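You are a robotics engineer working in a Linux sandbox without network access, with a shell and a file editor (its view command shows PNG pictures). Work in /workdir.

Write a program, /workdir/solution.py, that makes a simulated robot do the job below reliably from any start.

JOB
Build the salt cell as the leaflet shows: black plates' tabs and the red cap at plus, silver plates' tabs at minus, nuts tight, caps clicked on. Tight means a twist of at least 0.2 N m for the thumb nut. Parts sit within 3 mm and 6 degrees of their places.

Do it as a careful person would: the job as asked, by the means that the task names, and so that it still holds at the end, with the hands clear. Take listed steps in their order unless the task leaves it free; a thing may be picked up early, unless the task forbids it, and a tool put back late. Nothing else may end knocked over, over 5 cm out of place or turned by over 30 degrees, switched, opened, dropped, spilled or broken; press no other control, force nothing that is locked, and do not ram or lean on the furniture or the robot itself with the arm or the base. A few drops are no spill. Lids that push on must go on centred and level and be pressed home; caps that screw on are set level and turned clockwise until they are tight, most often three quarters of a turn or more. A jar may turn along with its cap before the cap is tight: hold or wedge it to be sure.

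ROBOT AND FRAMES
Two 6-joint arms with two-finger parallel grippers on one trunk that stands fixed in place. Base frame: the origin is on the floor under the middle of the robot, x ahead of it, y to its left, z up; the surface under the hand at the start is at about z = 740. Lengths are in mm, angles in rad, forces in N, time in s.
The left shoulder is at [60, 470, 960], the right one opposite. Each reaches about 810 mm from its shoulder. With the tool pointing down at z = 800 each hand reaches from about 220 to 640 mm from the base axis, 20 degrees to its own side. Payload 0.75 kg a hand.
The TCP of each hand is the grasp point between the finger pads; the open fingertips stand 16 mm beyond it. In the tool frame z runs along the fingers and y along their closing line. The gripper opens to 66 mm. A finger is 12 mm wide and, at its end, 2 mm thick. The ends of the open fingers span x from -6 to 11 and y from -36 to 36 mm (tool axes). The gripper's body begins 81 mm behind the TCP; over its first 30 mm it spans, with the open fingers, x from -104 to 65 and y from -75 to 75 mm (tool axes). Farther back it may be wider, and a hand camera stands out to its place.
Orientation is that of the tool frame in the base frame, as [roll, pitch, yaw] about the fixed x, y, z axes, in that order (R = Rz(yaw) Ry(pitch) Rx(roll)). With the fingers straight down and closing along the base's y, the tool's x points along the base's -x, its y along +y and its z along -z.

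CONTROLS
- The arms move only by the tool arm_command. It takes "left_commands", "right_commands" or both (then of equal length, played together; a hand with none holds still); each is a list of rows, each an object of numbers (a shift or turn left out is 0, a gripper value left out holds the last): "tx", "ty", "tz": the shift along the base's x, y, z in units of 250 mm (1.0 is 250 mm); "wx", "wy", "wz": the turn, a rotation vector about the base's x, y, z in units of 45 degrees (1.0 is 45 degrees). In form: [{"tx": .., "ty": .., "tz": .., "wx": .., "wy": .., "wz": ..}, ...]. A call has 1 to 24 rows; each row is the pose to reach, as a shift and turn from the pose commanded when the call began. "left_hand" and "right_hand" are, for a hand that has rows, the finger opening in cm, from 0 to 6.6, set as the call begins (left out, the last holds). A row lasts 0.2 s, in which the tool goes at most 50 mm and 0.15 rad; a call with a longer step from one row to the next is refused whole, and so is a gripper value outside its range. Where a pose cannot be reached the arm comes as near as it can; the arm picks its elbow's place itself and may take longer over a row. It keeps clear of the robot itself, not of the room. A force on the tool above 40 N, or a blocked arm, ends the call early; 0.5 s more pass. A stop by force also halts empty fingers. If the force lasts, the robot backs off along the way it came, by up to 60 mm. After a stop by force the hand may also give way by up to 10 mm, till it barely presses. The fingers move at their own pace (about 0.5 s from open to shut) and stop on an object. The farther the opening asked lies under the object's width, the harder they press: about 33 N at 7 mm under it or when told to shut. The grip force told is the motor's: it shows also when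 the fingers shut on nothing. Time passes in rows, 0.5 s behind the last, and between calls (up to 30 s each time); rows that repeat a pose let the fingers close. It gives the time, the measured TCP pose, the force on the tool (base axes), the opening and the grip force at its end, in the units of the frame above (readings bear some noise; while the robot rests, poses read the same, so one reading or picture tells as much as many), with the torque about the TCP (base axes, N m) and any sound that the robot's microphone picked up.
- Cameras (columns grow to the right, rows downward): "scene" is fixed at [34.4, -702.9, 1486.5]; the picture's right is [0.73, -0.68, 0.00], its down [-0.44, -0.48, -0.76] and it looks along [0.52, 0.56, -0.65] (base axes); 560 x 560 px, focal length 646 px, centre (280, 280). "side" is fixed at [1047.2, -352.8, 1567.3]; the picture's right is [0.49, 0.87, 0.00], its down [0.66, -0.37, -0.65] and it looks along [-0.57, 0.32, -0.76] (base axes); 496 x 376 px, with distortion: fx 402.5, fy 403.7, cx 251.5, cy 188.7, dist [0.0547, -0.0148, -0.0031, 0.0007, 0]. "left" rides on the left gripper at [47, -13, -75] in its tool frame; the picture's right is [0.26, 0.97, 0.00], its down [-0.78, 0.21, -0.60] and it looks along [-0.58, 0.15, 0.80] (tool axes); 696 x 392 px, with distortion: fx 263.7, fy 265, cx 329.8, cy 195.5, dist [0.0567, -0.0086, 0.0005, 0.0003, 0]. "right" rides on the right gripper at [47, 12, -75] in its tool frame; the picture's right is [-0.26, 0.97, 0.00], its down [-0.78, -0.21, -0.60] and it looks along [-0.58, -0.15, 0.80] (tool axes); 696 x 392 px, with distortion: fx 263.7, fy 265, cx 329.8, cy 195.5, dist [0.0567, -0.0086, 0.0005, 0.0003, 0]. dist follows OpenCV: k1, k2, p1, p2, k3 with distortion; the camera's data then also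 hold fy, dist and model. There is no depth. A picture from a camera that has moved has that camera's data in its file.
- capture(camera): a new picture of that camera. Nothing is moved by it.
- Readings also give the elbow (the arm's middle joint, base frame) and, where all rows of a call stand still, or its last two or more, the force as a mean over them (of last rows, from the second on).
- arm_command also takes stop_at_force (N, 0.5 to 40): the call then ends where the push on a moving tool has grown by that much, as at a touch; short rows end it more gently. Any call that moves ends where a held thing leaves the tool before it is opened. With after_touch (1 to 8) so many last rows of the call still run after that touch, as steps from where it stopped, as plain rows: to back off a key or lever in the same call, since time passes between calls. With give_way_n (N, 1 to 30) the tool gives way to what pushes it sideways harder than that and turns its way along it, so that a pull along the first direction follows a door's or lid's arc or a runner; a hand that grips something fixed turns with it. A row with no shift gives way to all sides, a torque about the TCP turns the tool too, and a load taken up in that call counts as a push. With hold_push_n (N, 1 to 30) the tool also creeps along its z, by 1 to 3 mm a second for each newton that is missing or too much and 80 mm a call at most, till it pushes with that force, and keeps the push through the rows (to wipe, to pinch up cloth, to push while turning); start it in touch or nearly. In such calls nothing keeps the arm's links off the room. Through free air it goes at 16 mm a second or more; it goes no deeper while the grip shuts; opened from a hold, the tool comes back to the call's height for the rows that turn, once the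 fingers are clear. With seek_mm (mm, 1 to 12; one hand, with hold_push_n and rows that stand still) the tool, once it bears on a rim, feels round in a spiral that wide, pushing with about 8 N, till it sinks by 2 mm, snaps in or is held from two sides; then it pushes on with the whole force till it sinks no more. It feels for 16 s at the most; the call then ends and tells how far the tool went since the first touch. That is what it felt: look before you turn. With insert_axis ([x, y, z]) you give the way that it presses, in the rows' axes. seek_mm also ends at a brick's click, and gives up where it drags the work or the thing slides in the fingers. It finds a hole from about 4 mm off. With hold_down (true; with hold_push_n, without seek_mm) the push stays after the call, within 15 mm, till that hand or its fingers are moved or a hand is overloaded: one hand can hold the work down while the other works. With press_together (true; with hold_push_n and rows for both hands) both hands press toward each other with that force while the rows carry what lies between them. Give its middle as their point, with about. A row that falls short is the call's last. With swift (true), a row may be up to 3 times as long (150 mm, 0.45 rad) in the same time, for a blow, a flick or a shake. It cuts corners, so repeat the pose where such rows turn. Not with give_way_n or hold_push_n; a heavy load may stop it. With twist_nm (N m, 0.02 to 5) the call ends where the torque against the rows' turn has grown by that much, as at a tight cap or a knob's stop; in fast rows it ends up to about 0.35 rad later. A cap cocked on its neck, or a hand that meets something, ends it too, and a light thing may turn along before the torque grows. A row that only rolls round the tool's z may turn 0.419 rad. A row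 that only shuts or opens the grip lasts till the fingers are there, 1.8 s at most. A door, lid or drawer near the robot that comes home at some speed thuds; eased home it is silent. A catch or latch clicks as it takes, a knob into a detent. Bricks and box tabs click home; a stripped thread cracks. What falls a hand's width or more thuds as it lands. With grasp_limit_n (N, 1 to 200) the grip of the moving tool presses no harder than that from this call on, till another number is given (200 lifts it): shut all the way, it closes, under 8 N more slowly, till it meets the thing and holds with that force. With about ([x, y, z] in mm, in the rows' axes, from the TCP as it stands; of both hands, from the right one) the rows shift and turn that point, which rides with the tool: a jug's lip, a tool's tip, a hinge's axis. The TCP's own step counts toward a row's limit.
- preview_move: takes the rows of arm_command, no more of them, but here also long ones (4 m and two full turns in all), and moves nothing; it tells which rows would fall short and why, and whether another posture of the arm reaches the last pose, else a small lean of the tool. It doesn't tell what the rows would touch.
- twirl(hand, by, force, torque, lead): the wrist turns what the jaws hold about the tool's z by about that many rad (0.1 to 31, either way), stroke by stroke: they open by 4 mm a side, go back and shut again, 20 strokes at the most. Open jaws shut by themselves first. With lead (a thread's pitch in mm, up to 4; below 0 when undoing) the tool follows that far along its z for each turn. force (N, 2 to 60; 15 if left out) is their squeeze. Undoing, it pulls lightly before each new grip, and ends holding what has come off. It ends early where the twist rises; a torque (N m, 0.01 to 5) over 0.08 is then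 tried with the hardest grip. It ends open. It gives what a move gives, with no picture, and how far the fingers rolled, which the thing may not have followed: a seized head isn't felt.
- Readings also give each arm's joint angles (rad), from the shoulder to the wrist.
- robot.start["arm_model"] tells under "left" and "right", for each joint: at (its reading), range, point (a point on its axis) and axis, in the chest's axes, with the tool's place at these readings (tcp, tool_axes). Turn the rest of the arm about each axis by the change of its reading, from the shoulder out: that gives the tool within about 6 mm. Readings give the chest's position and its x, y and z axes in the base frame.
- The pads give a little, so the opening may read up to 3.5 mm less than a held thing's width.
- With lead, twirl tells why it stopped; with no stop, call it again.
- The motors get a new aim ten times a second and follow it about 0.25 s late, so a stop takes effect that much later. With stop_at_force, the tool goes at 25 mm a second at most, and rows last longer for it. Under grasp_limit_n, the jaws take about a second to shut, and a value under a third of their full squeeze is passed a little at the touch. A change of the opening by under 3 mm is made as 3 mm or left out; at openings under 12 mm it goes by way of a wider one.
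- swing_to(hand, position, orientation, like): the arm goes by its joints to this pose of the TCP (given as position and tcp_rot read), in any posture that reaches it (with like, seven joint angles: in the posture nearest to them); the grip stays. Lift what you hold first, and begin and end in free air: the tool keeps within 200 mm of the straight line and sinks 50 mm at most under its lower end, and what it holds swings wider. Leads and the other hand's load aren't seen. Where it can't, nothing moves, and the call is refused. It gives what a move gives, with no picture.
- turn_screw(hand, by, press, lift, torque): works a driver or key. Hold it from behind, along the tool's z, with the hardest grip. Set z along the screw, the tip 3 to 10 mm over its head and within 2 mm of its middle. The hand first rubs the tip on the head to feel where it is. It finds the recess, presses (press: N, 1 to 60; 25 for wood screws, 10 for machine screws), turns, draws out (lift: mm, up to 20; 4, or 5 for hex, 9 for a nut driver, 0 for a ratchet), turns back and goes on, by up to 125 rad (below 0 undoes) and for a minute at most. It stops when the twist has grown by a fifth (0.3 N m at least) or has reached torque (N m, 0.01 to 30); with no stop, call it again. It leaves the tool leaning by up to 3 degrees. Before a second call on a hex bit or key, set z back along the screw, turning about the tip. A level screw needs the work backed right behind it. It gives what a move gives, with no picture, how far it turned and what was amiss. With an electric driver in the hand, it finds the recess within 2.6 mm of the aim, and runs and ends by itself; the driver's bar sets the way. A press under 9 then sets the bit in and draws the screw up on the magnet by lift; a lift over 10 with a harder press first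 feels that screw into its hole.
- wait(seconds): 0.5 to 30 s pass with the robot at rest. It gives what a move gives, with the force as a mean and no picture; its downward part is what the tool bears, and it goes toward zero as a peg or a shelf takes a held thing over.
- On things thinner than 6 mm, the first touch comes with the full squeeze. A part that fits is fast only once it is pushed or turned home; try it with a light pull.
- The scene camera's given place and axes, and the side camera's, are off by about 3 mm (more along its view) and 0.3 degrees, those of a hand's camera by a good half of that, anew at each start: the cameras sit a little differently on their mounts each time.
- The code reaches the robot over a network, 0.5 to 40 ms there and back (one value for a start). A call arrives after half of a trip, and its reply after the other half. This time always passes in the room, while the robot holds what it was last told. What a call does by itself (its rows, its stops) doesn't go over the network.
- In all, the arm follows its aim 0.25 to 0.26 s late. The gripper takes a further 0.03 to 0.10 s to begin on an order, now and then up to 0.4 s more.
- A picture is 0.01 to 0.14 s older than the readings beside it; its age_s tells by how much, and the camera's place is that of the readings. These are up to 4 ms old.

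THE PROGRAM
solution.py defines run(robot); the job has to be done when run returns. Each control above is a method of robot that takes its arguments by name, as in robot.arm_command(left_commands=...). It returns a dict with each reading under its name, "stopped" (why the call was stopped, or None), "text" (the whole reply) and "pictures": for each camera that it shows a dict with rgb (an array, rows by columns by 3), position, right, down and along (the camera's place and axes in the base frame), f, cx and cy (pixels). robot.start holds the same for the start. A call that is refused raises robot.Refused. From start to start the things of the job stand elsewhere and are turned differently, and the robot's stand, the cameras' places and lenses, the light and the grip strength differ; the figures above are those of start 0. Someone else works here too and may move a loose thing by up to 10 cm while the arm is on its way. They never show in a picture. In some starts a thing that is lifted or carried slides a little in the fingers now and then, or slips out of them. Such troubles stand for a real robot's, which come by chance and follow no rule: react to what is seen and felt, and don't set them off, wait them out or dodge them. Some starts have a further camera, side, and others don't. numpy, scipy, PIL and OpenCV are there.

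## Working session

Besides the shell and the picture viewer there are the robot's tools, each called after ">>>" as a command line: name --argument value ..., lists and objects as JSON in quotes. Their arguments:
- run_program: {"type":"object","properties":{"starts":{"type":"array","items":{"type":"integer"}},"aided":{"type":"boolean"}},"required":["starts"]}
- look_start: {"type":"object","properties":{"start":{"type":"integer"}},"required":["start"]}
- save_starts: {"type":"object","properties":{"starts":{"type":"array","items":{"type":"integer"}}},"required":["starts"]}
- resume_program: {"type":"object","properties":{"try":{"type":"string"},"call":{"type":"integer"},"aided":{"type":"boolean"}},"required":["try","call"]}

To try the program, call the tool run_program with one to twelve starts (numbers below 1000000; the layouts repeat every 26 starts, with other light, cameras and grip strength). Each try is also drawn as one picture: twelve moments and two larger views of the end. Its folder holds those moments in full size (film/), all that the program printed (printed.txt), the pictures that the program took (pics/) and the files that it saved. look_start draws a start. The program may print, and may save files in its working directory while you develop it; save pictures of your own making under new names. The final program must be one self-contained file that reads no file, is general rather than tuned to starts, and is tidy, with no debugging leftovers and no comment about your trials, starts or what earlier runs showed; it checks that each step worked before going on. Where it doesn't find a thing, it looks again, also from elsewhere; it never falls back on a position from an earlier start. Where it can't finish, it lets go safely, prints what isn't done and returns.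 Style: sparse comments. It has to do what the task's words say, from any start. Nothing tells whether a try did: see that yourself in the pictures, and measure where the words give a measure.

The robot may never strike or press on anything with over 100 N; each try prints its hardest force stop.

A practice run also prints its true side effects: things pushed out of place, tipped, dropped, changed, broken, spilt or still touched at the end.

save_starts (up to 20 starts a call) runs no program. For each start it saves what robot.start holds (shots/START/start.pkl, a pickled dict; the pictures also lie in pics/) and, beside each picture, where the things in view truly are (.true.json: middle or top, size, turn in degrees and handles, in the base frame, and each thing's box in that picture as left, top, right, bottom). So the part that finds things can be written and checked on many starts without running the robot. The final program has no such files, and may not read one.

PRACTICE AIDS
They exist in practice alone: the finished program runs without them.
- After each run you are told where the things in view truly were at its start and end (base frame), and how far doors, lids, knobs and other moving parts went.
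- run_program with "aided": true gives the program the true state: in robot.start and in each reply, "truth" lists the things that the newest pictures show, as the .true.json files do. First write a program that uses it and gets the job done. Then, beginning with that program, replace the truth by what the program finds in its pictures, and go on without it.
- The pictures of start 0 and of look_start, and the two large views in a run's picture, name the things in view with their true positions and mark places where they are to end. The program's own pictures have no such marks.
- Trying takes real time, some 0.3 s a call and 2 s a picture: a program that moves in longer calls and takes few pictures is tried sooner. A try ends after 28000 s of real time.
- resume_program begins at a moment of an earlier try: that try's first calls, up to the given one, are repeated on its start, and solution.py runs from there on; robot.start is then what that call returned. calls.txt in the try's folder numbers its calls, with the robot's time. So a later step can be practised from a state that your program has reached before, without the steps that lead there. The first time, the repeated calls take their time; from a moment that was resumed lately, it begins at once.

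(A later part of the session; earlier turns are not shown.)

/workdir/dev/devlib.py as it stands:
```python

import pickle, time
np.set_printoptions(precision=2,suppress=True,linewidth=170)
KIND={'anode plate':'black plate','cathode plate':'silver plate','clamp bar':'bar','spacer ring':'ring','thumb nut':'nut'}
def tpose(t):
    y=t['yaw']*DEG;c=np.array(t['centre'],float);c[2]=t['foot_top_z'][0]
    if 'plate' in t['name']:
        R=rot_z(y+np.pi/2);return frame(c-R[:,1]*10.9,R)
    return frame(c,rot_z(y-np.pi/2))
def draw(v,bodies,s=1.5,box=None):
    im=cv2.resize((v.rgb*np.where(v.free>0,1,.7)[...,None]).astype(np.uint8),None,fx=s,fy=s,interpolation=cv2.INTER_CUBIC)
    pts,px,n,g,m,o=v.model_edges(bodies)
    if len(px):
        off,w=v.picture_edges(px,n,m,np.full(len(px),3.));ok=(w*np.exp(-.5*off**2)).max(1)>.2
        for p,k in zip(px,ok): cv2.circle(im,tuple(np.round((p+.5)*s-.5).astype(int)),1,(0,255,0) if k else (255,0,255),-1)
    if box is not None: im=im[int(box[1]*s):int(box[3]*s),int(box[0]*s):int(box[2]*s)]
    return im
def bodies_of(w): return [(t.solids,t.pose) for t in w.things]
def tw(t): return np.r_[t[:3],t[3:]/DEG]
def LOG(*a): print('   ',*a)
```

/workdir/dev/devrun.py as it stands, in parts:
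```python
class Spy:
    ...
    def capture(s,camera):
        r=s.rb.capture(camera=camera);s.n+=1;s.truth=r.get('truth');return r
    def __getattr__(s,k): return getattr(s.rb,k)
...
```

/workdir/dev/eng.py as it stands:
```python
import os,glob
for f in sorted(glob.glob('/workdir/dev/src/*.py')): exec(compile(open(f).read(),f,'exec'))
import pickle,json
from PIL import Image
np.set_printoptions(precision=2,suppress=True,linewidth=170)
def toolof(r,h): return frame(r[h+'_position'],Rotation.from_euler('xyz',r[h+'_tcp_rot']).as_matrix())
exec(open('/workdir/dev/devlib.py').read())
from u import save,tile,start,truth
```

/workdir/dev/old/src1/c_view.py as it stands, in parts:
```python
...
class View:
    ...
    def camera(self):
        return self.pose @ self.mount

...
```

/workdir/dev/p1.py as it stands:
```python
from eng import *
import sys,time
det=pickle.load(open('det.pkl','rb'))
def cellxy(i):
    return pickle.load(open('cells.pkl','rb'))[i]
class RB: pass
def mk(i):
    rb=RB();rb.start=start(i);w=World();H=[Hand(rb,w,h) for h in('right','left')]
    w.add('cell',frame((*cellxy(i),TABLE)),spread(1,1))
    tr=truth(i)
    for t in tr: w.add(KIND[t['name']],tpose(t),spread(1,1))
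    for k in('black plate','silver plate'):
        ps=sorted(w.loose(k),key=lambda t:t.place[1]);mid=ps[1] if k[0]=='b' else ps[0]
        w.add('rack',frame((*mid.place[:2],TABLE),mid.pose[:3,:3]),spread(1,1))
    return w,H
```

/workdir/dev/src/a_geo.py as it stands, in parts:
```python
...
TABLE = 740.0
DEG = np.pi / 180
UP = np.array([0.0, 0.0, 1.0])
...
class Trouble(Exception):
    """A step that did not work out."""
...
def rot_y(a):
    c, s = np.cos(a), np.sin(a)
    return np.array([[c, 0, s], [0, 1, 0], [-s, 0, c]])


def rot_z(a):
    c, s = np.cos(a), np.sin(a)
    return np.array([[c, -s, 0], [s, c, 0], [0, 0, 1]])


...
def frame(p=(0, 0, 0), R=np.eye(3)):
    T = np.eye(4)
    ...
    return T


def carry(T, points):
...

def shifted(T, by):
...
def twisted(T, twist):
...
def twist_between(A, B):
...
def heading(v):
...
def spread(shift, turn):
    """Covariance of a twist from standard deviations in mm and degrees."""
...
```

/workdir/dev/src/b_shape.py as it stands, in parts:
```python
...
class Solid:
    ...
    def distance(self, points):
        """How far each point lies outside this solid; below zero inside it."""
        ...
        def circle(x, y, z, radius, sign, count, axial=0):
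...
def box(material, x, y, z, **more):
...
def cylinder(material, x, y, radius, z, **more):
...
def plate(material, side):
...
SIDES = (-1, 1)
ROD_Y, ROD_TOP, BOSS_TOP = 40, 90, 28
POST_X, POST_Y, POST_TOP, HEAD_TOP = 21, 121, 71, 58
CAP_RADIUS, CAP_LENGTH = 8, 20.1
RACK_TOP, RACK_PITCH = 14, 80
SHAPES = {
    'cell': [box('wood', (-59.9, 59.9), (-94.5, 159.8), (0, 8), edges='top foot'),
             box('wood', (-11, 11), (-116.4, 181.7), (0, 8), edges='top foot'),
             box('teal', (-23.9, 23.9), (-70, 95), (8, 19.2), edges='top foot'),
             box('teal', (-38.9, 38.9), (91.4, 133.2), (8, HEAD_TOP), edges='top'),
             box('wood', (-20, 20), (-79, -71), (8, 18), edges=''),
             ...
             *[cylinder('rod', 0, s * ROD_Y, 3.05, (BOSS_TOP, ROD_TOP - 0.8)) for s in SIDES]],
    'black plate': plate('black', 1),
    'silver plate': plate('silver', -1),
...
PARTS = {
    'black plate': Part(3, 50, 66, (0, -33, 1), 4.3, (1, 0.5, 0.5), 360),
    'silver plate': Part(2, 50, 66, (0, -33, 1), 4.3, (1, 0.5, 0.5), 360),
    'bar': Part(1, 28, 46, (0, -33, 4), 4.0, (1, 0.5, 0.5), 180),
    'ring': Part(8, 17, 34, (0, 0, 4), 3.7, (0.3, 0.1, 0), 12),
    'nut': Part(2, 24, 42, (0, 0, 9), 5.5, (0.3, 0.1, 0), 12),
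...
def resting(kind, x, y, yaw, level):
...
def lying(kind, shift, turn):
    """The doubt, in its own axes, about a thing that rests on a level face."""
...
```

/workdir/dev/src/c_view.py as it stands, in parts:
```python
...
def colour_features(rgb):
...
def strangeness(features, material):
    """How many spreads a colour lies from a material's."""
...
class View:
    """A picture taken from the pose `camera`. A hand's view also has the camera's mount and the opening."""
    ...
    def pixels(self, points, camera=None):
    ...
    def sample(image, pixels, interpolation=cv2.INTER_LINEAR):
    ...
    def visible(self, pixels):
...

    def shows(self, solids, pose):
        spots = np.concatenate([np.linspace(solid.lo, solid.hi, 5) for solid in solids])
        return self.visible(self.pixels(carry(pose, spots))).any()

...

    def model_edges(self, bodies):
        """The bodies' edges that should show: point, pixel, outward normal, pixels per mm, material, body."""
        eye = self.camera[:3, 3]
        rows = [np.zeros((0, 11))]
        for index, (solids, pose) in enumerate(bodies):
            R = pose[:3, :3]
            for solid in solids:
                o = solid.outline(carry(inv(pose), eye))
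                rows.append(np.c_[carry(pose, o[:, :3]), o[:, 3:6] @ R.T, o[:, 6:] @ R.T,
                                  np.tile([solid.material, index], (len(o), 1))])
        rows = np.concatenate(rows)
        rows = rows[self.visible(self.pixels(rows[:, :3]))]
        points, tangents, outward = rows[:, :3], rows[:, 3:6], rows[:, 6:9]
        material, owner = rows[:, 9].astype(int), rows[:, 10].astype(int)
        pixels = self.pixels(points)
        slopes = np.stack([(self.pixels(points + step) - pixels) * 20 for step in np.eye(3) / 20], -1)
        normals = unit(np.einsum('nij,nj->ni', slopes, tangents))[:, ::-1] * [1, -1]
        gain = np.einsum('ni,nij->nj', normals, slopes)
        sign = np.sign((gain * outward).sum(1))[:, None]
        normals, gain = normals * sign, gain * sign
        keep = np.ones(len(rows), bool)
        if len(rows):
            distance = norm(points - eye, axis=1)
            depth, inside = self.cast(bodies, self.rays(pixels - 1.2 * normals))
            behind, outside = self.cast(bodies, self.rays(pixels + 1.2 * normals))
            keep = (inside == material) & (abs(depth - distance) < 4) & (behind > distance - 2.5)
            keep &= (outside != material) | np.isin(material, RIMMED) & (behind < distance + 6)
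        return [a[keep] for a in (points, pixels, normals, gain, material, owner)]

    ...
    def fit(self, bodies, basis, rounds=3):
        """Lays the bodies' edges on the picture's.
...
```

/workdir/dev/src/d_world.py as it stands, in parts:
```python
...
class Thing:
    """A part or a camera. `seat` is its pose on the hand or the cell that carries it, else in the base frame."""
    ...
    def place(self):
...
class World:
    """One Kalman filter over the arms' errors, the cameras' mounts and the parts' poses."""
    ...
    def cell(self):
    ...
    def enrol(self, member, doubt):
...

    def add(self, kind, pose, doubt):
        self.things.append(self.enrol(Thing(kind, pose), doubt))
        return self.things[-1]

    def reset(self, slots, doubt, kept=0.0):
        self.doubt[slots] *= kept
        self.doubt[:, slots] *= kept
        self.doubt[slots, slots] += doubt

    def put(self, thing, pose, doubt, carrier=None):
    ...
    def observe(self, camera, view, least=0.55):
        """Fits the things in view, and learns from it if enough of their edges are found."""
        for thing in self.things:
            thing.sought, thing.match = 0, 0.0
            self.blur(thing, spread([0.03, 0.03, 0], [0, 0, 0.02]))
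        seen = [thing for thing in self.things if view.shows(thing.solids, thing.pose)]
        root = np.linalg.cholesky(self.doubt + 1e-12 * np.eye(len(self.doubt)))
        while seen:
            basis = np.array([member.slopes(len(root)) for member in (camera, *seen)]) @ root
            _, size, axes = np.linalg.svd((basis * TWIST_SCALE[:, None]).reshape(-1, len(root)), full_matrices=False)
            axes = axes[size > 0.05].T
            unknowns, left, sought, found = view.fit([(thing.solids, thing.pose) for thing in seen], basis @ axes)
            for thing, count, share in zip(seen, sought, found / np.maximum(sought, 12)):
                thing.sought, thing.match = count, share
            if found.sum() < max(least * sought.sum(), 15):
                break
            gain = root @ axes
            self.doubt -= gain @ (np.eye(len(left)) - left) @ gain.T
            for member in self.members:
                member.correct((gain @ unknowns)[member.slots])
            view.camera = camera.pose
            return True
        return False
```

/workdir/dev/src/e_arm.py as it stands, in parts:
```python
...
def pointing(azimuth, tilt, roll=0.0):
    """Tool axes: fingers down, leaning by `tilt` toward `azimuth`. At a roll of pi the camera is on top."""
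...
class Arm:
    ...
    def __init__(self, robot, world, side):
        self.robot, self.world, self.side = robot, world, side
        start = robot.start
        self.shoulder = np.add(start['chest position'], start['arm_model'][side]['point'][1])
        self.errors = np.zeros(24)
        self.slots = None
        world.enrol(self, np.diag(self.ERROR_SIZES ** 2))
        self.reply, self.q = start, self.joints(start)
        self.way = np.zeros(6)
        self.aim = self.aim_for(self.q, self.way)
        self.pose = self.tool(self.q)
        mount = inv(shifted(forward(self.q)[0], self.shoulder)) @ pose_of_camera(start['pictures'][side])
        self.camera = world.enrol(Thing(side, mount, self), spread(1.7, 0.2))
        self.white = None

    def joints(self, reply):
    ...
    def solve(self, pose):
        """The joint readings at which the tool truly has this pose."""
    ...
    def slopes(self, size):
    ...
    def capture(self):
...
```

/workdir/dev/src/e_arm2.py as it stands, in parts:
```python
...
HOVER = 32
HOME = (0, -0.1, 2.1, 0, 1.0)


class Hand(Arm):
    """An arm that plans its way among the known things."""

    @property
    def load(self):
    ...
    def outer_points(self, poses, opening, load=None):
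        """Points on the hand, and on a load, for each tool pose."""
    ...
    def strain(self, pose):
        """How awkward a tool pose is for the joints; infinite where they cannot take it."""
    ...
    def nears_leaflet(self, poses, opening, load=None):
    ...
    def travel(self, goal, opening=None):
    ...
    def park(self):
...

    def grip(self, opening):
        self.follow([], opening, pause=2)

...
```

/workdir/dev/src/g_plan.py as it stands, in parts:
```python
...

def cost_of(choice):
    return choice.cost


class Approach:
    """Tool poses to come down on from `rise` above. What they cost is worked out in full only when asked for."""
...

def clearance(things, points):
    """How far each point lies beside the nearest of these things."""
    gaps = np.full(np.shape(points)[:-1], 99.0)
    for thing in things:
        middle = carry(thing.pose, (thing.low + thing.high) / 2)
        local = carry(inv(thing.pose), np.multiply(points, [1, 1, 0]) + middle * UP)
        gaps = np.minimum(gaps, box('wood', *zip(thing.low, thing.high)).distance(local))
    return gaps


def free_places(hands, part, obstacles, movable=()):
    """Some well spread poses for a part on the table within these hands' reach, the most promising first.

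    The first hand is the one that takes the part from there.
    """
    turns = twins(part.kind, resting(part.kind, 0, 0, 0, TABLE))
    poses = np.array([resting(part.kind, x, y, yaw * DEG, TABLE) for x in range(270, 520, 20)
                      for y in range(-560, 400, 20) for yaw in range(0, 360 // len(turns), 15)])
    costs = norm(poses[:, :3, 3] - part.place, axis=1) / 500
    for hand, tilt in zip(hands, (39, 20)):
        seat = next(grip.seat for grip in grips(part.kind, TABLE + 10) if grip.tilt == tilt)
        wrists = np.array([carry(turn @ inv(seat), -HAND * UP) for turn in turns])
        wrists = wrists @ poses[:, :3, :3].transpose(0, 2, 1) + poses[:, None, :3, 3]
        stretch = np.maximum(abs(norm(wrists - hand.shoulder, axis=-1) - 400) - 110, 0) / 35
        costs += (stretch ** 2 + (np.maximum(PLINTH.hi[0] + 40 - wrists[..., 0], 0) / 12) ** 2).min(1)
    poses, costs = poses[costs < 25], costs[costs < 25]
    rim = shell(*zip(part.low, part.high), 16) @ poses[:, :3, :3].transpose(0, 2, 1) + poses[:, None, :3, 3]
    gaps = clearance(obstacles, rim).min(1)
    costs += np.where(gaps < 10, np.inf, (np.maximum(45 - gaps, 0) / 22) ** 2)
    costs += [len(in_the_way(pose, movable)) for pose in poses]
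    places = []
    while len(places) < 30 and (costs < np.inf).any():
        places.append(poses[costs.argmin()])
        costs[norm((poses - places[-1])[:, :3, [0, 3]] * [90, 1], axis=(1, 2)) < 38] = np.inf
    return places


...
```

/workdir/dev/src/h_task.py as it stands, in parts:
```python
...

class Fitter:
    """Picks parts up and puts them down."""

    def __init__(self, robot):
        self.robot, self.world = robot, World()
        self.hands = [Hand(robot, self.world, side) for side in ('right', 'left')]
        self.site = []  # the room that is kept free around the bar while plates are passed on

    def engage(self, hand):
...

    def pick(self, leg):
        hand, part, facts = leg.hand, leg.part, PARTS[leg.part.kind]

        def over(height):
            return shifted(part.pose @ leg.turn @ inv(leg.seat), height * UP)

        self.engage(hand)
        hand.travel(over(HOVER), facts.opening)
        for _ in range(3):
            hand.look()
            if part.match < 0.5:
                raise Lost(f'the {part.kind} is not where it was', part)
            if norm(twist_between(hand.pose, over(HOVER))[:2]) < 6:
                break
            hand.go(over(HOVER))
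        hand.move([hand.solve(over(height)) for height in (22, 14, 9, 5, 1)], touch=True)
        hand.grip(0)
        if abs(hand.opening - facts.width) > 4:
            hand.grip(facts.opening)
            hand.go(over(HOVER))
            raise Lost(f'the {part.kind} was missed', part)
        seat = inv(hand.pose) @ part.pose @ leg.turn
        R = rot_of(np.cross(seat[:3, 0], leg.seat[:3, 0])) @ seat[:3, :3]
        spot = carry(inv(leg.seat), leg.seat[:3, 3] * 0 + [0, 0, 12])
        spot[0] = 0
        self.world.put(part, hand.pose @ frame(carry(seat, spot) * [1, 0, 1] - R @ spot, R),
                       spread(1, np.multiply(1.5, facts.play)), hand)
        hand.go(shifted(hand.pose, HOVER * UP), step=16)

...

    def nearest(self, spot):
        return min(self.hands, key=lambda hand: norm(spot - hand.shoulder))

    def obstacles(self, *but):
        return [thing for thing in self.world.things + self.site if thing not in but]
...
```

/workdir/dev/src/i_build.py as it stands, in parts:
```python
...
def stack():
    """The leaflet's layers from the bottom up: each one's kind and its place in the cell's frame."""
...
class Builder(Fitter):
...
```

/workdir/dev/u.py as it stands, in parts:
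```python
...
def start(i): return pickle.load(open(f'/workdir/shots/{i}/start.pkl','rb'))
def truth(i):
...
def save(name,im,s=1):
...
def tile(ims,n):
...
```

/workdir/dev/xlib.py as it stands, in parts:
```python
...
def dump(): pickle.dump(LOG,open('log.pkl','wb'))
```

```bash
cd /workdir/dev; python - <<'EOF'
import re
p='src/b_shape.py';s=open(p).read()
old=s[s.index("    'cell': [box('wood'"):s.index("    'black plate': plate(")]
new='''    'jig': [box('wood', (-59.9, 59.9), (-94.5, 159.8), (0, 8), edges='top foot'),
            box('wood', (-11, 11), (-116.4, 181.7), (0, 8), edges='top foot'),
            box('wood', (-20, 20), (-79, -71), (8, 18), edges=''),
            *[box('wood', sorted((s * 25, s * 33)), (-67, -37), (8, 18), edges='') for s in SIDES],
            *[box('wood', sorted((s * 40, s * 48)), (96, 128), (8, 18), edges='') for s in SIDES]],
    'cell': [box('teal', (-23.9, 23.9), (-70, 95), (8, 19.2), edges='top foot'),
             box('teal', (-38.9, 38.9), (91.4, 133.2), (8, HEAD_TOP), edges='top'),
             *[box('white', sorted((s * 12.8, s * 29.2)), (93.6, 110), (HEAD_TOP, HEAD_TOP + 0.1)) for s in SIDES],
             *[cylinder('brass', s * POST_X, POST_Y, 2.9, (HEAD_TOP, POST_TOP)) for s in SIDES],
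             *[cylinder('teal', 0, s * ROD_Y, 9, (19.2, BOSS_TOP), edges='') for s in SIDES],
             *[cylinder('rod', 0, s * ROD_Y, 3.05, (BOSS_TOP, ROD_TOP - 0.8)) for s in SIDES]],
'''
s=s.replace(old,new);open(p,'w').write(s)
EOF
cat > s1.py <<'EOF'
exec(open('p1.py').read())
rb=RB();rb.start=start(0);w=World();H=[Hand(rb,w,h) for h in('right','left')]
def vantage(self,spot,azimuth,roll,distance):
    poses=[]
    for tilt in range(0,50,7):
        R=pointing(azimuth,tilt*DEG,roll);ray=R@rot_y(-18*DEG)@UP
        pose=frame(spot-ray*distance-R@self.camera.seat[:3,3],R)
        poses.append((self.strain(pose)+(norm(ray[:2])/.35)**2,tilt,pose))
    return min(poses,key=lambda p:p[0])
SURVEY=[(520,100,0,0),(520,100,-20,-60),(520,100,-20,-130),(330,150,0,0),(480,400,0,0),(640,350,0,0),(300,480,0,160),(500,600,30,150)]
X,Y=np.meshgrid(np.arange(200,800,5.),np.arange(-750,650,5.),indexing='ij');G=np.stack([X,Y,X*0+745],-1);cov=np.zeros(X.shape);ims=[]
for h in H:
    s=np.sign(h.shoulder[1])
    for x,y,az,roll in SURVEY:
        c,tilt,P=vantage(h,np.array([x,s*y,TABLE]),s*az*DEG,-s*roll*DEG,300)
        v=View(rb.start['pictures'][h.side],P@h.camera.seat,h.camera.seat,66);px=v.pixels(G)
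        e=v.camera[:3,3];d=norm(G-e,axis=-1);ok=v.visible(px)&(d<430)
        cov+=ok;print(h.side,round(c,1),tilt,P[:3,3],h.solve(P),h.outer_points([P],66)[...,2].min().round())
        ims.append(np.repeat(ok[::-1,::-1,None]*200,3,2).astype(np.uint8)+30)
im=np.repeat(np.clip(cov*50,0,255)[::-1,::-1,None],3,2).astype(np.uint8);im=cv2.resize(im,None,fx=4,fy=4,interpolation=0)
for i in range(26):
    for t in truth(i): cv2.circle(im,(int((645-t['centre'][1])*.8),int((795-t['centre'][0])*.8)),2,(255,0,0),-1)
save('a',np.vstack([tile(ims,4),im]))
EOF
python s1.py
```

```text
right 1.6 7 [ 448.5  -113.23  942.99] [ 0.78  0.57  1.13 -0.09  1.35  0.79] 926.0
right 1.6 7 [ 501.01 -156.56  947.21] [ 0.63  0.6   1.06 -0.03  1.36 -0.76] 927.0
right 0.7 21 [ 493.38 -138.33  950.52] [ 0.7   0.45  1.34 -0.15  1.01 -1.86] 925.0
right 0.8 0 [ 283.77 -163.23  950.2 ] [ 0.94  0.13  1.78 -0.    1.23  0.94] 934.0
right 0.8 0 [ 433.77 -413.23  950.2 ] [ 0.15  0.12  1.79 -0.    1.23  0.15] 934.0
right 1.5 7 [ 568.5  -363.23  942.99] [ 0.22  0.52  1.22 -0.03  1.28  0.22] 926.0
right 1.5 42 [ 188.27 -451.76  922.25] [ 1.86 -1.36  2.96 -0.71  1.74 -1.68] 901.0
right 1.5 35 [ 436.59 -523.47  931.35] [ 0.01 -0.1   2.27 -0.64  0.52 -2.64] 907.0
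left 1.6 7 [449.55 113.   941.79] [-0.77  0.58  1.13  0.09  1.35 -0.79] 925.0
left 1.7 7 [501.09 155.58 945.93] [-0.63  0.6   1.06  0.03  1.36  0.76] 926.0
left 0.7 21 [492.98 137.9  949.01] [-0.7   0.46  1.34  0.15  1.    1.86] 924.0
left 0.8 0 [284.67 163.   948.88] [-0.94  0.13  1.78  0.    1.23 -0.94] 933.0
left 0.8 0 [434.67 413.   948.88] [-0.15  0.13  1.79  0.    1.23 -0.15] 933.0
left 1.5 7 [569.55 363.   941.79] [-0.22  0.52  1.22  0.03  1.28 -0.22] 925.0
left 1.5 42 [188.59 452.28 920.76] [-1.86 -1.36  2.97  0.71  1.73  1.68] 899.0
left 1.6 35 [436.45 524.14 929.89] [-0.01 -0.1   2.27  0.64  0.51  2.64] 906.0
```

View /workdir/v/a.png

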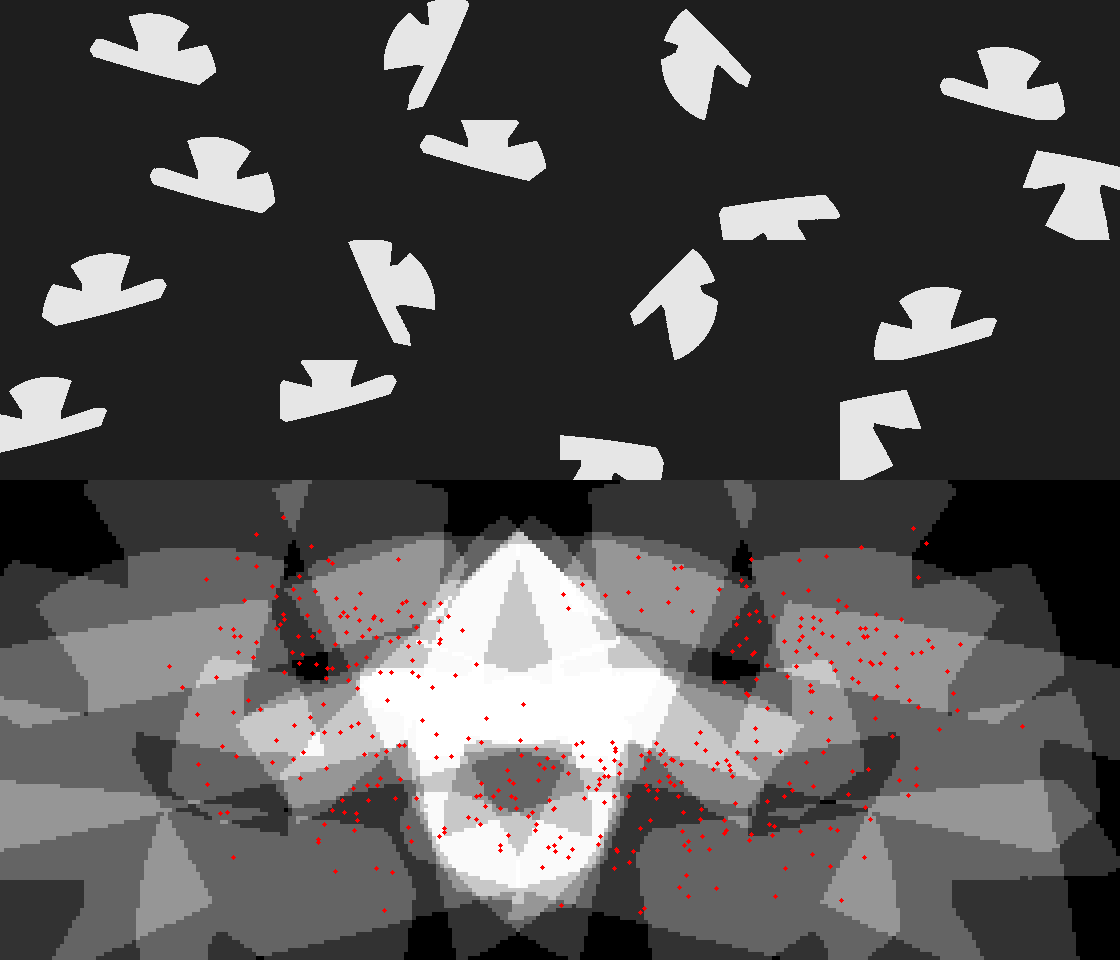

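```bash
cd /workdir/dev; cat > s2.py <<'EOF'
exec(open('p1.py').read())
rb=RB();rb.start=start(0);w=World();H=[Hand(rb,w,h) for h in('right','left')];h=H[0]
ims=[]
for o in (0,20,66):
    v=View(rb.start['pictures'][h.side],h.camera.pose,h.camera.seat,o);print(o,v.free.mean());ims.append((v.rgb*np.where(v.free>0,1,.5)[...,None]).astype(np.uint8))
ims.append(np.asarray(rb.start['pictures']['left']['rgb']))
save('a',tile(ims,2))
EOF
python s2.py
```

```text
0 0.44154644616467276
20 0.48311048557353975
66 0.5949851923528032
```

View /workdir/v/a.png

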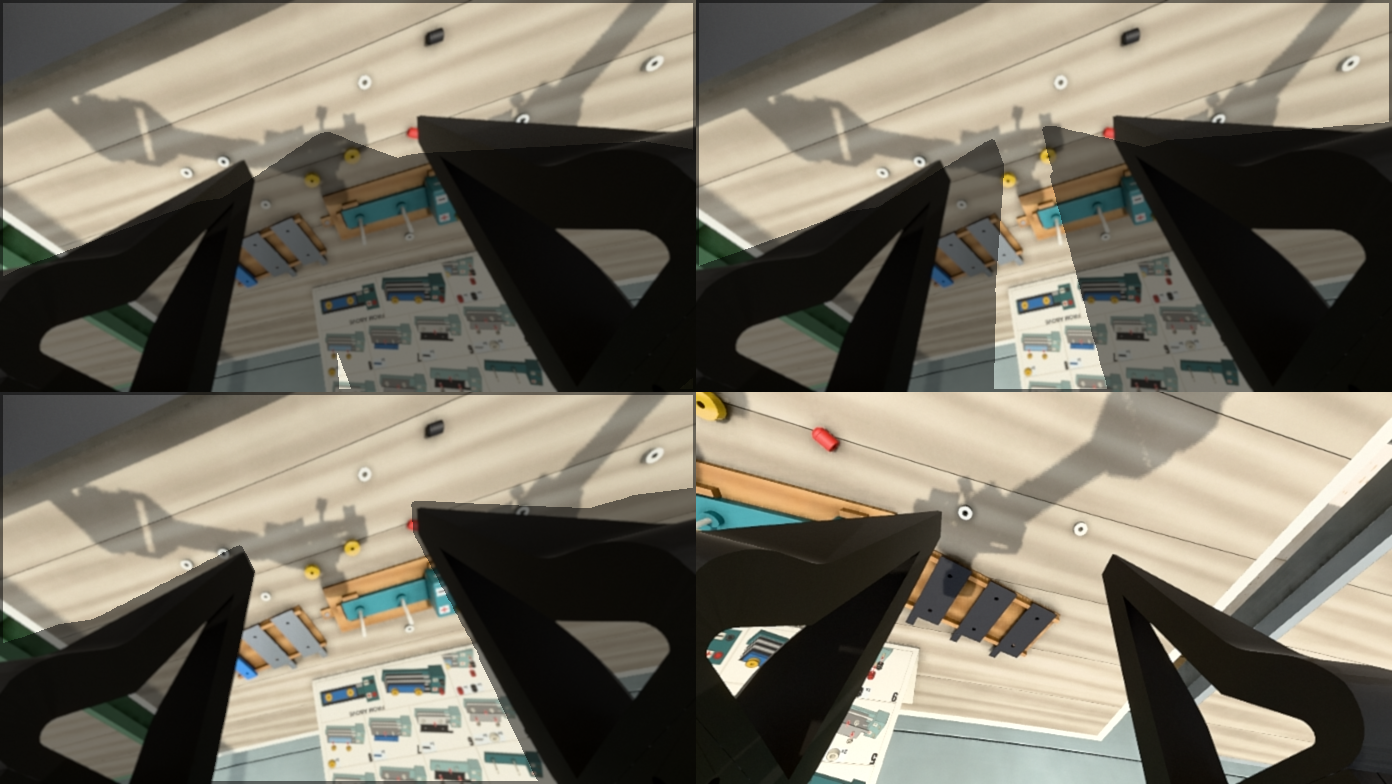

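```bash
cd /workdir/dev; python - <<'EOF'
p='src/d_world.py';s=open(p).read()
old=s[s.index("    def add(self, kind"):s.index("    def reset(self")]
new='''    def add(self, kind, pose, doubt, carrier=None):
        thing = self.enrol(Thing(kind, pose), doubt)
        self.put(thing, pose, doubt, carrier)
        self.things.append(thing)
        return thing

    def seeming(self, camera, place):
        """The twist, per unit of each unknown, that a camera's errors put into what it finds on a level face."""
        H, ray = camera.slopes(len(self.doubt)), place - camera.place
        shift = H[:3] + np.cross(H[3:].T, ray).T
        return np.r_[shift - np.outer(ray / ray[2], shift[2]), np.outer(UP, H[5])]

    def discover(self, kind, pose, doubt, camera):
        """Adds a thing whose pose shares the errors of the camera that found it."""
        thing = self.add(kind, pose, doubt)
        link = np.eye(len(self.doubt))
        link[thing.slots] += self.seeming(camera, thing.place)
        self.doubt = link @ self.doubt @ link.T
        return thing

    def recognise(self, thing, pose, camera):
        """Learns from a rough finding of a known thing."""
        H = thing.slopes(len(self.doubt)) - self.seeming(camera, pose[:3, 3])
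        miss, weight = twist_between(thing.pose, pose), inv(H @ self.doubt @ H.T + spread(5, 3))
        if miss @ weight @ miss < 25:
            gain = self.doubt @ H.T @ weight
            self.correct(gain @ miss, gain @ H @ self.doubt)

    def correct(self, change, learnt):
        self.doubt -= (learnt + learnt.T) / 2
        for member in self.members:
            member.correct(change[member.slots])

'''
s=s.replace(old,new)
s=s.replace('''            self.doubt -= gain @ (np.eye(len(left)) - left) @ gain.T
            for member in self.members:
                member.correct((gain @ unknowns)[member.slots])
''','''            self.correct(gain @ unknowns, gain @ (np.eye(len(left)) - left) @ gain.T)
''')
s=s.replace('''        for thing in self.things:
            thing.sought, thing.match = 0, 0.0''','''        view.camera = camera.pose
        for thing in self.things:
            thing.sought, thing.match = 0, 0.0''')
open(p,'w').write(s)

p='src/e_arm2.py';s=open(p).read()
s=s.replace('''    def grip(self, opening):''','''    def vantage(self, spot, roll, distance=300):
        """The cost and the pose of looking down on a spot as steeply as the arm allows."""
        options = []
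        for tilt in range(0, 56, 7):
            R = pointing(heading(spot - self.shoulder), tilt * DEG, roll)
            ray = R @ rot_y(-18 * DEG) @ UP
            pose = frame(spot - ray * distance - R @ self.camera.seat[:3, 3], R)
            blocked = pose[2, 3] < TABLE + distance * 0.35 or self.nears_leaflet([pose], 66)
            options.append(Vantage(np.inf if blocked else self.strain(pose) + 8 * ray[:2] @ ray[:2], self, pose))
        return min(options, key=cost_of)

    def grip(self, opening):''')
s=s.replace("HOME = (0, -0.1, 2.1, 0, 1.0)\n","HOME = (0, -0.1, 2.1, 0, 1.0)\nVantage = namedtuple('Vantage', 'cost hand pose')\n\n\ndef cost_of(choice):\n    return choice.cost\n")
open(p,'w').write(s)
p='src/g_plan.py';s=open(p).read()
s=s.replace("def cost_of(choice):\n    return choice.cost\n\n\n","")
open(p,'w').write(s)

p='src/h_task.py';s=open(p).read()
old=s[s.index("class Fitter:"):s.index("    def pick(self")]
s=s.replace(old,'''class Fitter(Scout):
    """Picks parts up and puts them down."""

    def __init__(self, robot):
        super().__init__(robot)
        self.site = []  # the room that is kept free around the bar while plates are passed on

''')
s=s.replace('''    def nearest(self, spot):
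        return min(self.hands, key=lambda hand: norm(spot - hand.shoulder))

''','')
open(p,'w').write(s)
EOF
cat > src/f_find.py <<'EOF'


# ---------------------------------------------------------------- finding things

REACH = 745
STEP = 1.5
GRID = np.stack(np.meshgrid(np.arange(190, 830, STEP), np.arange(-780, 700, STEP), [TABLE], indexing='ij'), -1)[:, :, 0]
WITHIN_REACH = np.hypot(GRID[..., 0] - 60, abs(GRID[..., 1]) - 470) < REACH
SPOTS = GRID[::14, ::14][WITHIN_REACH[::14, ::14]]
RACKED = ('black plate', 'silver plate', 'bar')


@cache
def stencils(kind, yaw):
    """For each height of a kind's main colour: a filter that rewards its face and punishes what lies around it."""
    faces = [s for s in SHAPES[kind] if s.material == SHAPES[kind][0].material and s.edges]
    if 'cap' in kind:
        faces = [box('jet', (-CAP_RADIUS, CAP_RADIUS), (-CAP_LENGTH / 2, CAP_LENGTH / 2), (0, CAP_RADIUS))]
    half = int(max(norm(np.maximum(abs(s.lo), abs(s.hi))[:2]) for s in faces) / STEP) + 6
    spots = np.stack(np.meshgrid(*[np.arange(-half, half + 1) * STEP] * 2, [0], indexing='ij'), -1)[:, :, 0] @ rot_z(yaw)
    gaps = [s.distance(spots + s.middle * UP) for s in faces]
    outside = np.min(gaps, 0)
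    filters = []
    for top in sorted({s.hi[2] for s in faces}):
        gap = np.min([g for g, s in zip(gaps, faces) if s.hi[2] == top], 0)
        face, around = gap < 0, (outside > 1) & (gap < 7)
        hole = np.any([norm(spots[..., :2] - (x, y), axis=-1) < r - 0.5 for x, y, r in faces[0].holes] or [gap > 999], 0)
        face &= ~hole
        weights = face / face.sum() - around / around.sum()
        if kind == 'ring':
            weights = (weights + face / face.sum() - hole / hole.sum()) / 2
        filters.append((top, weights.astype(np.float32)))
    return filters


def candidates(view, kind, level):
    """Scores and poses at which the picture's colours look like this kind, the best first."""
    features = colour_features(view.image)
    yaws = [0] if kind in ('ring', 'nut') else np.arange(0, 180 if kind == 'bar' or 'cap' in kind else 360, 7.5) * DEG
    rows, columns = np.nonzero(norm(GRID - view.camera[:3, 3], axis=-1) < 520)
    window = np.s_[rows.min():rows.max(), columns.min():columns.max()]
    grid, maps, scores = GRID[window], {}, []
    for top, _ in stencils(kind, 0):
        pixels = view.pixels(grid + (level - TABLE + top) * UP)
        seen = view.sample(features, pixels)
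        like = seen @ [-1, 1, 1] if kind == 'ring' else np.exp(-strangeness(seen, SHAPES[kind][0].material) ** 2 / 8)
        maps[top] = (like * view.visible(pixels)).astype(np.float32)
    for yaw in yaws:
        scores.append(np.mean([cv2.filter2D(maps[top], -1, weights) for top, weights in stencils(kind, yaw)], 0))
    best, turn = np.max(scores, 0) * (WITHIN_REACH[window] & view.covers(grid)), np.argmax(scores, 0)
    peaks = np.argwhere((best == cv2.dilate(best, np.ones((11, 11)))) & (best > 0.1))
    peaks = sorted(map(tuple, peaks), key=lambda peak: -best[peak])
    return [(best[peak], resting(kind, *grid[peak][:2], yaws[turn[peak]], level)) for peak in peaks]


def variants(view, kind, pose):
    """What a find may also be: a cap the other way round, a plate or the bar on the table instead of a rack."""
    if 'cap' in kind:
        return [pose, pose @ frame(CAP_LENGTH * UP, rot_y(np.pi))]
    ray = pose[:3, 3] - view.camera[:3, 3]
    return [pose, shifted(pose, ray * (TABLE - pose[2, 3]) / ray[2])][:1 + (kind in RACKED)]


def try_out(view, kind, pose, others):
    """Fits one thing alone. Gives the share of its edges that are found, and its pose."""
    basis = np.zeros((len(others) + 2, 6, 6))
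    basis[1] = np.kron(np.eye(2), pose[:3, :3]) @ np.sqrt(lying(kind, 2, 4))
    unknowns, _, sought, found = view.fit([(SHAPES[kind], pose), *[(other.solids, other.pose) for other in others]], basis)
    whole = len(view.model_edges([(SHAPES[kind], pose)], masked=False)[0])
    return found[0] / max(sought[0], 0.8 * whole, 12), twisted(pose, basis[1] @ unknowns)


def clearance(things, points):
    """How far each point lies beside the nearest of these things."""
    gaps = np.full(np.shape(points)[:-1], 99.0)
    for thing in things:
        middle = carry(thing.pose, (thing.low + thing.high) / 2)
        local = carry(inv(thing.pose), np.multiply(points, [1, 1, 0]) + middle * UP)
        gaps = np.minimum(gaps, box('wood', *zip(thing.low, thing.high)).distance(local))
    return gaps


class Scout:
    """Finds the things, and with them the arms' errors."""

    def __init__(self, robot):
        self.robot, self.world = robot, World()
        self.hands = [Hand(robot, self.world, side) for side in ('right', 'left')]
        self.active = self.hands[0]
        self.interest = np.ones(len(SPOTS))  # how much another look at each spot is worth

    def nearest(self, spot):
        return min(self.hands, key=lambda hand: norm(spot - hand.shoulder))

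    def engage(self, hand):
        for other in self.hands:
            if other is not hand:
                other.park()
        self.active = hand

    def missing(self, kind):
        return (1 if kind == 'cell' else PARTS[kind].count) - sum(thing.kind == kind for thing in self.world.things)

    def detect(self, hand, view, kind):
        world = self.world
        for score, pose in candidates(view, kind, TABLE + RACK_TOP * (kind in RACKED))[:4 + 3 * PARTS[kind].count]:
            others = [thing for thing in world.things if thing.kind not in ('rack', 'jig') and thing.carrier is not hand]
            if self.missing(kind) and clearance(others, pose[:3, 3]) > 3:
                near = [thing for thing in others if clearance([thing], pose[:3, 3]) < 90]
                share, pose = max((try_out(view, kind, each, near) for each in variants(view, kind, pose)), key=lambda r: r[0])
                DETECT(kind, score, share, pose)
                if share > 0.7:
                    world.discover(kind, pose, lying(kind, 2.5, 2.5), hand.camera)

    def find_cell(self, hand, view):
        world = self.world
        for score, pose in candidates(view, 'cell', TABLE)[:1]:
            DETECT('cell', score, 0, pose)
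            if score > 0.4 and world.cell:
                world.recognise(world.cell, pose, hand.camera)
            elif score > 0.4:
                jig = world.discover('jig', pose, lying('jig', 6, 4), hand.camera)
                world.add('cell', pose, lying('cell', 0.5, 0.2), jig)

    def scan(self, vantage, kinds):
        """Looks from a vantage, drops what isn't there and adds what is new."""
        hand, world, had_cell = vantage.hand, self.world, self.world.cell
        self.engage(hand)
        hand.travel(vantage.pose, 66)
        view = hand.capture()
        if 'cell' in kinds:
            self.find_cell(hand, view)
        fitted = world.observe(hand.camera, view)
        SCAN(self, hand, view, fitted)
        self.interest *= np.where(view.covers(SPOTS), 0.25, 1)
        if not (had_cell or fitted):
            world.things.clear()
        elif fitted or 'cell' not in kinds:
            for thing in world.things[2:]:
                if thing.carrier is None and thing.sought > 15 and thing.match < 0.3:
                    world.things.remove(thing)
            for kind in kinds:
                if kind != 'cell' and self.missing(kind):
                    self.detect(hand, view, kind)

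    def search(self, kinds):
        """Looks about, from the most promising vantage each time, till none of these kinds is missing."""
        chance = np.random.default_rng(0)
        for _ in range(30):
            if not any(map(self.missing, kinds)):
                return
            options = []
            for spot in chance.choice(SPOTS, 14, p=self.interest ** 2 / (self.interest ** 2).sum()):
                for hand, roll in product({self.nearest(spot), self.active}, (0, -1.4, 1.4, -2.6, 2.6)):
                    cost, _, pose = hand.vantage(spot, roll)
                    gain = self.interest[hand.sample_view.covers(SPOTS, pose @ hand.camera.seat)].sum() + 1e-9
                    effort = 1 + cost / 8 + abs(hand.solve(pose) - hand.q).max() / 8 + (hand is not self.active)
                    options.append(Vantage(effort / gain, hand, pose))
            self.scan(min(options, key=cost_of), kinds)
        if any(map(self.missing, kinds)):
            raise Trouble('not found: ' + ', '.join(filter(self.missing, kinds)))

    def survey(self):
        self.interest = np.exp(-abs(SPOTS[:, 1]) / 200) * SPOTS[:, 0]
        self.search(['cell'])
        self.interest = np.exp(-(SPOTS[:, 1] / 700) ** 2)
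        for hand in self.hands:
            for roll in (0, 1.3, 2.6):
                self.scan(hand.vantage(self.world.cell.place + [0, 20, 0], -roll * np.sign(hand.shoulder[1])), ['cell', *PARTS])
        self.search(list(PARTS))
EOF
python - <<'EOF'
p='/workdir/dev/src/g_plan.py';s=open(p).read()
old=s[s.index("def clearance("):s.index("def free_places(")]
s=s.replace(old,'');open(p,'w').write(s)
p='/workdir/dev/src/c_view.py';s=open(p).read()
s=s.replace('''    def shows(self''','''    def covers(self, points, camera=None):
        """Whether each point is in view and near enough for a small part to be told."""
        camera = self.camera if camera is None else camera
        return self.visible(self.pixels(points, camera)) & (norm(points - camera[:3, 3], axis=-1) < 430)

    def shows(self''')
s=s.replace("def model_edges(self, bodies):","def model_edges(self, bodies, masked=True):")
s=s.replace("rows = rows[self.visible(self.pixels(rows[:, :3]))]","rows = rows[self.visible(self.pixels(rows[:, :3])) | (not masked)]")
open(p,'w').write(s)
p='/workdir/dev/src/e_arm.py';s=open(p).read()
s=s.replace("        self.white = None\n","        self.sample_view = View(start['pictures'][side], self.camera.pose, mount, 66)\n        self.white = None\n")
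open(p,'w').write(s)
EOF
cat >> devlib.py <<'EOF'
DETS=[]
def DETECT(kind,score,share,pose): DETS.append((kind,score,share,pose))
def SCAN(*a): pass
EOF
cat > x12.py <<'EOF'
REC=[]
def SCAN(b,hand,view,fitted):
    w=b.world;print(hand.side,fitted,'t %.0f'%hand.reply['t'],'cpu %.0f'%time.process_time(),hand.pose[:3,3].round(),len(w.things),w.cell and (w.cell.place[:2],round(w.cell.match,2)))
    REC.append(dict(side=hand.side,q=hand.q,pic=b.robot.pic,opening=hand.opening,truth=b.robot.truth,ndet=len(DETS)))
def run(robot):
    rb=Spy(robot);b=Builder(rb)
    try: b.survey()
    except Trouble as e: print('TROUBLE',e)
    pickle.dump((REC,DETS,[(t.kind,t.pose) for t in b.world.things],{k:v for k,v in rb.start.items()}),open('rec.pkl','wb'))
    print([(k,b.missing(k)) for k in PARTS if b.missing(k)],[(t.kind,t.place.round()) for t in b.world.things if 'cap' in t.kind])
EOF
sed -i "s/r=s.rb.capture(camera=camera);s.n+=1;/r=s.rb.capture(camera=camera);s.n+=1;s.pic=r['pictures'][camera];/" devrun.py
sh mk.sh x12.py
```

```text
(no output)
```

>>> run_program --starts '[0,8]' --aided true

```text
start 0: the program ran to its end; ended at 149 s after 51 calls; force stops 0; side effects: none; picture: runs/026_start0/film.png
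truly, at the start (base frame, mm): anode plate middle [658.0, 278.0, 755.0], turned 163.0 degrees; spacer ring middle [442.0, 304.0, 744.0], turned -94.0 degrees; spacer ring middle [468.0, -301.0, 744.0], turned 27.0 degrees; cathode plate middle [588.0, -279.0, 755.0], turned -172.0 degrees; spacer ring middle [323.0, -66.0, 744.0], turned 165.0 degrees; spacer ring middle [652.0, -59.0, 744.0], turned 40.0 degrees; anode plate middle [634.0, 201.0, 755.0], turned 163.0 degrees; spacer ring middle [562.0, 433.0, 744.0], turned 125.0 degrees; spacer ring middle [362.0, -323.0, 744.0], turned 5.0 degrees; cathode plate middle [599.0, -358.0, 755.0], turned -172.0 degrees; spacer ring middle [463.0, 146.0, 744.0], turned -97.0 degrees; spacer ring middle [359.0, -393.0, 744.0], turned 49.0 degrees; anode plate middle [611.0, 125.0, 755.0], turned 163.0 degrees; clamp bar middle [600.0, -439.0, 758.0], turned 8.0 degrees; thumb nut middle [425.0, -116.0, 747.0], turned -53.0 degrees; thumb nut middle [445.0, -197.0, 747.0], turned 143.0 degrees
truly, at the end (base frame, mm): anode plate middle [658.0, 278.0, 755.0], turned 163.0 degrees; spacer ring middle [442.0, 304.0, 744.0], turned -94.0 degrees; spacer ring middle [468.0, -301.0, 744.0], turned 27.0 degrees; cathode plate middle [588.0, -279.0, 755.0], turned -172.0 degrees; spacer ring middle [323.0, -66.0, 744.0], turned 165.0 degrees; spacer ring middle [652.0, -59.0, 744.0], turned 40.0 degrees; anode plate middle [634.0, 201.0, 755.0], turned 163.0 degrees; spacer ring middle [562.0, 433.0, 744.0], turned 125.0 degrees; spacer ring middle [362.0, -323.0, 744.0], turned 5.0 degrees; cathode plate middle [599.0, -358.0, 755.0], turned -172.0 degrees; spacer ring middle [463.0, 146.0, 744.0], turned -97.0 degrees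; spacer ring middle [359.0, -393.0, 744.0], turned 49.0 degrees; anode plate middle [611.0, 125.0, 755.0], turned 163.0 degrees; clamp bar middle [600.0, -439.0, 758.0], turned 8.0 degrees; thumb nut middle [425.0, -116.0, 747.0], turned -53.0 degrees; thumb nut middle [445.0, -197.0, 747.0], turned 143.0 degrees
right True t 9 cpu 2 [535. -71. 944.] 2 (array([551.28, -95.03]), np.float64(1.0))
right True t 16 cpu 3 [ 487. -147.  930.] 2 (array([551.96, -93.23]), np.float64(0.97))
right True t 27 cpu 11 [472. -90. 937.] 5 (array([553.21, -94.5 ]), np.float64(0.97))
right True t 35 cpu 16 [499. -76. 945.] 11 (array([553.98, -95.07]), np.float64(0.99))
left True t 48 cpu 21 [473.  39. 898.] 12 (array([553.74, -97.86]), np.float64(0.94))
left True t 58 cpu 27 [444. -16. 909.] 12 (array([553.56, -97.79]), np.float64(0.97))
left True t 66 cpu 32 [465. -30. 926.] 12 (array([552.49, -97.54]), np.float64(0.96))
left True t 73 cpu 36 [452. 268. 953.] 12 (array([552.68, -97.63]), 0.0)
left False t 78 cpu 39 [645. 427. 935.] 13 (array([552.68, -97.63]), 0.0)
right True t 89 cpu 41 [ 474. -386.  950.] 17 (array([553.01, -97.7 ]), 0.0)
right True t 96 cpu 44 [ 672. -550.  941.] 18 (array([553.95, -96.95]), 0.0)
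right True t 102 cpu 45 [199. 126. 945.] 18 (array([554.04, -97.67]), 0.0)
right True t 109 cpu 46 [ 373. -518.  953.] 19 (array([554.01, -97.66]), 0.0)
right False t 112 cpu 46 [ 585. -709.  945.] 19 (array([554.01, -97.66]), 0.0)
right True t 120 cpu 47 [ 171. -111.  954.] 19 (array([553.01, -98.17]), np.float64(0.41))
left False t 125 cpu 47 [368. 510. 952.] 19 (array([553.01, -98.17]), 0.0)
left True t 127 cpu 48 [593. 544. 945.] 19 (array([553.58, -99.04]), 0.0)
left True t 130 cpu 48 [676. 316. 928.] 19 (array([552.34, -97.87]), 0.0)
left True t 136 cpu 49 [173. 443. 952.] 19 (array([552.42, -98.07]), 0.0)
left True t 144 cpu 49 [645. 503. 938.] 19 (array([552.76, -98.56]), 0.0)
right True t 149 cpu 50 [ 447. -276.  952.] 19 (array([552.51, -98.68]), 0.0)
[] [('black cap', array([ 516., -204.,  748.])), ('red cap', array([432.,  -3., 748.]))]

start 8: the program ran to its end; ended at 165 s after 56 calls; force stops 0; side effects: none; picture: runs/026_start8/film.png
truly, at the start (base frame, mm): anode plate middle [662.0, 304.0, 755.0], turned 169.0 degrees; spacer ring middle [446.0, 278.0, 744.0], turned -170.0 degrees; spacer ring middle [399.0, -203.0, 744.0], turned 156.0 degrees; cathode plate middle [577.0, -295.0, 755.0], turned -180.0 degrees; spacer ring middle [395.0, 217.0, 744.0], turned 75.0 degrees; spacer ring middle [357.0, -24.0, 744.0], turned -125.0 degrees; anode plate middle [647.0, 225.0, 755.0], turned 169.0 degrees; spacer ring middle [464.0, -75.0, 744.0], turned -164.0 degrees; spacer ring middle [402.0, -415.0, 744.0], turned 164.0 degrees; cathode plate middle [577.0, -375.0, 755.0], turned -180.0 degrees; spacer ring middle [462.0, 367.0, 744.0], turned -133.0 degrees; spacer ring middle [356.0, -356.0, 744.0], turned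 78.0 degrees; anode plate middle [631.0, 147.0, 755.0], turned 169.0 degrees; clamp bar middle [566.0, -456.0, 758.0], turned 0.0 degrees; thumb nut middle [385.0, 19.0, 747.0], turned -9.0 degrees; thumb nut middle [432.0, -268.0, 747.0], turned 124.0 degrees
truly, at the end (base frame, mm): anode plate middle [662.0, 304.0, 755.0], turned 169.0 degrees; spacer ring middle [446.0, 278.0, 744.0], turned -170.0 degrees; spacer ring middle [399.0, -203.0, 744.0], turned 156.0 degrees; cathode plate middle [577.0, -295.0, 755.0], turned -180.0 degrees; spacer ring middle [395.0, 217.0, 744.0], turned 75.0 degrees; spacer ring middle [357.0, -24.0, 744.0], turned -125.0 degrees; anode plate middle [647.0, 225.0, 755.0], turned 169.0 degrees; spacer ring middle [464.0, -75.0, 744.0], turned -164.0 degrees; spacer ring middle [402.0, -415.0, 744.0], turned 164.0 degrees; cathode plate middle [577.0, -375.0, 755.0], turned -180.0 degrees; spacer ring middle [462.0, 367.0, 744.0], turned -133.0 degrees; spacer ring middle [356.0, -356.0, 744.0], turned 78.0 degrees; anode plate middle [631.0, 147.0, 755.0], turned 169.0 degrees; clamp bar middle [566.0, -456.0, 758.0], turned 0.0 degrees; thumb nut middle [385.0, 19.0, 747.0], turned -9.0 degrees; thumb nut middle [432.0, -268.0, 747.0], turned 124.0 degrees
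right True t 5 cpu 2 [ 424. -102.  940.] 2 (array([555.62, -95.89]), np.float64(0.96))
right True t 8 cpu 3 [ 487. -143.  928.] 2 (array([555.31, -98.16]), np.float64(0.99))
right True t 18 cpu 10 [471. -92. 935.] 4 (array([550.91, -98.46]), np.float64(0.99))
right True t 27 cpu 17 [494. -82. 949.] 8 (array([550.15, -98.29]), np.float64(0.99))
left True t 40 cpu 21 [468.  33. 902.] 11 (array([ 547.77, -100.49]), np.float64(0.95))
left True t 49 cpu 27 [439. -18. 910.] 12 (array([ 548.63, -100.85]), np.float64(0.97))
left True t 58 cpu 33 [464. -33. 929.] 12 (array([ 547.98, -100.3 ]), np.float64(0.98))
left True t 65 cpu 37 [408. 228. 952.] 12 (array([ 548.78, -100.57]), 0.0)
left False t 71 cpu 40 [649. 483. 939.] 14 (array([ 548.78, -100.57]), 0.0)
right False t 79 cpu 43 [ 485. -447.  947.] 15 (array([ 548.78, -100.57]), 0.0)
right True t 85 cpu 45 [ 611. -529.  944.] 17 (array([ 549.56, -100.09]), 0.0)
right True t 92 cpu 48 [213. -92. 953.] 18 (array([ 548.79, -100.33]), np.float64(0.84))
right True t 96 cpu 50 [251. 127. 925.] 18 (array([ 548.5 , -100.36]), 0.0)
right True t 103 cpu 53 [ 640. -374.  942.] 18 (array([ 548.27, -100.46]), np.float64(0.42))
left True t 109 cpu 55 [422. 623. 954.] 18 (array([ 548.85, -100.87]), 0.0)
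left True t 113 cpu 56 [682. 317. 932.] 19 (array([ 549.83, -102.33]), 0.0)
left False t 117 cpu 58 [351. 490. 956.] 19 (array([ 549.83, -102.33]), 0.0)
left True t 121 cpu 59 [653. 561. 942.] 19 (array([ 549.98, -102.65]), 0.0)
right True t 126 cpu 60 [ 338. -577.  948.] 19 (array([ 550.01, -102.6 ]), 0.0)
right True t 130 cpu 62 [ 604. -708.  943.] 19 (array([ 550.01, -102.6 ]), 0.0)
right True t 137 cpu 63 [ 452. -286.  953.] 19 (array([ 549.98, -102.7 ]), 0.0)
right False t 142 cpu 65 [ 270. -632.  950.] 19 (array([ 549.98, -102.7 ]), 0.0)
right True t 147 cpu 67 [ 687. -506.  925.] 19 (array([ 549.98, -102.66]), 0.0)
right True t 153 cpu 68 [217. 133. 937.] 19 (array([ 549.95, -102.67]), 0.0)
left True t 165 cpu 70 [451. 277. 954.] 19 (array([ 549.9 , -102.72]), 0.0)
[] [('black cap', array([ 429., -131.,  748.])), ('red cap', array([361., 120., 748.]))]
```

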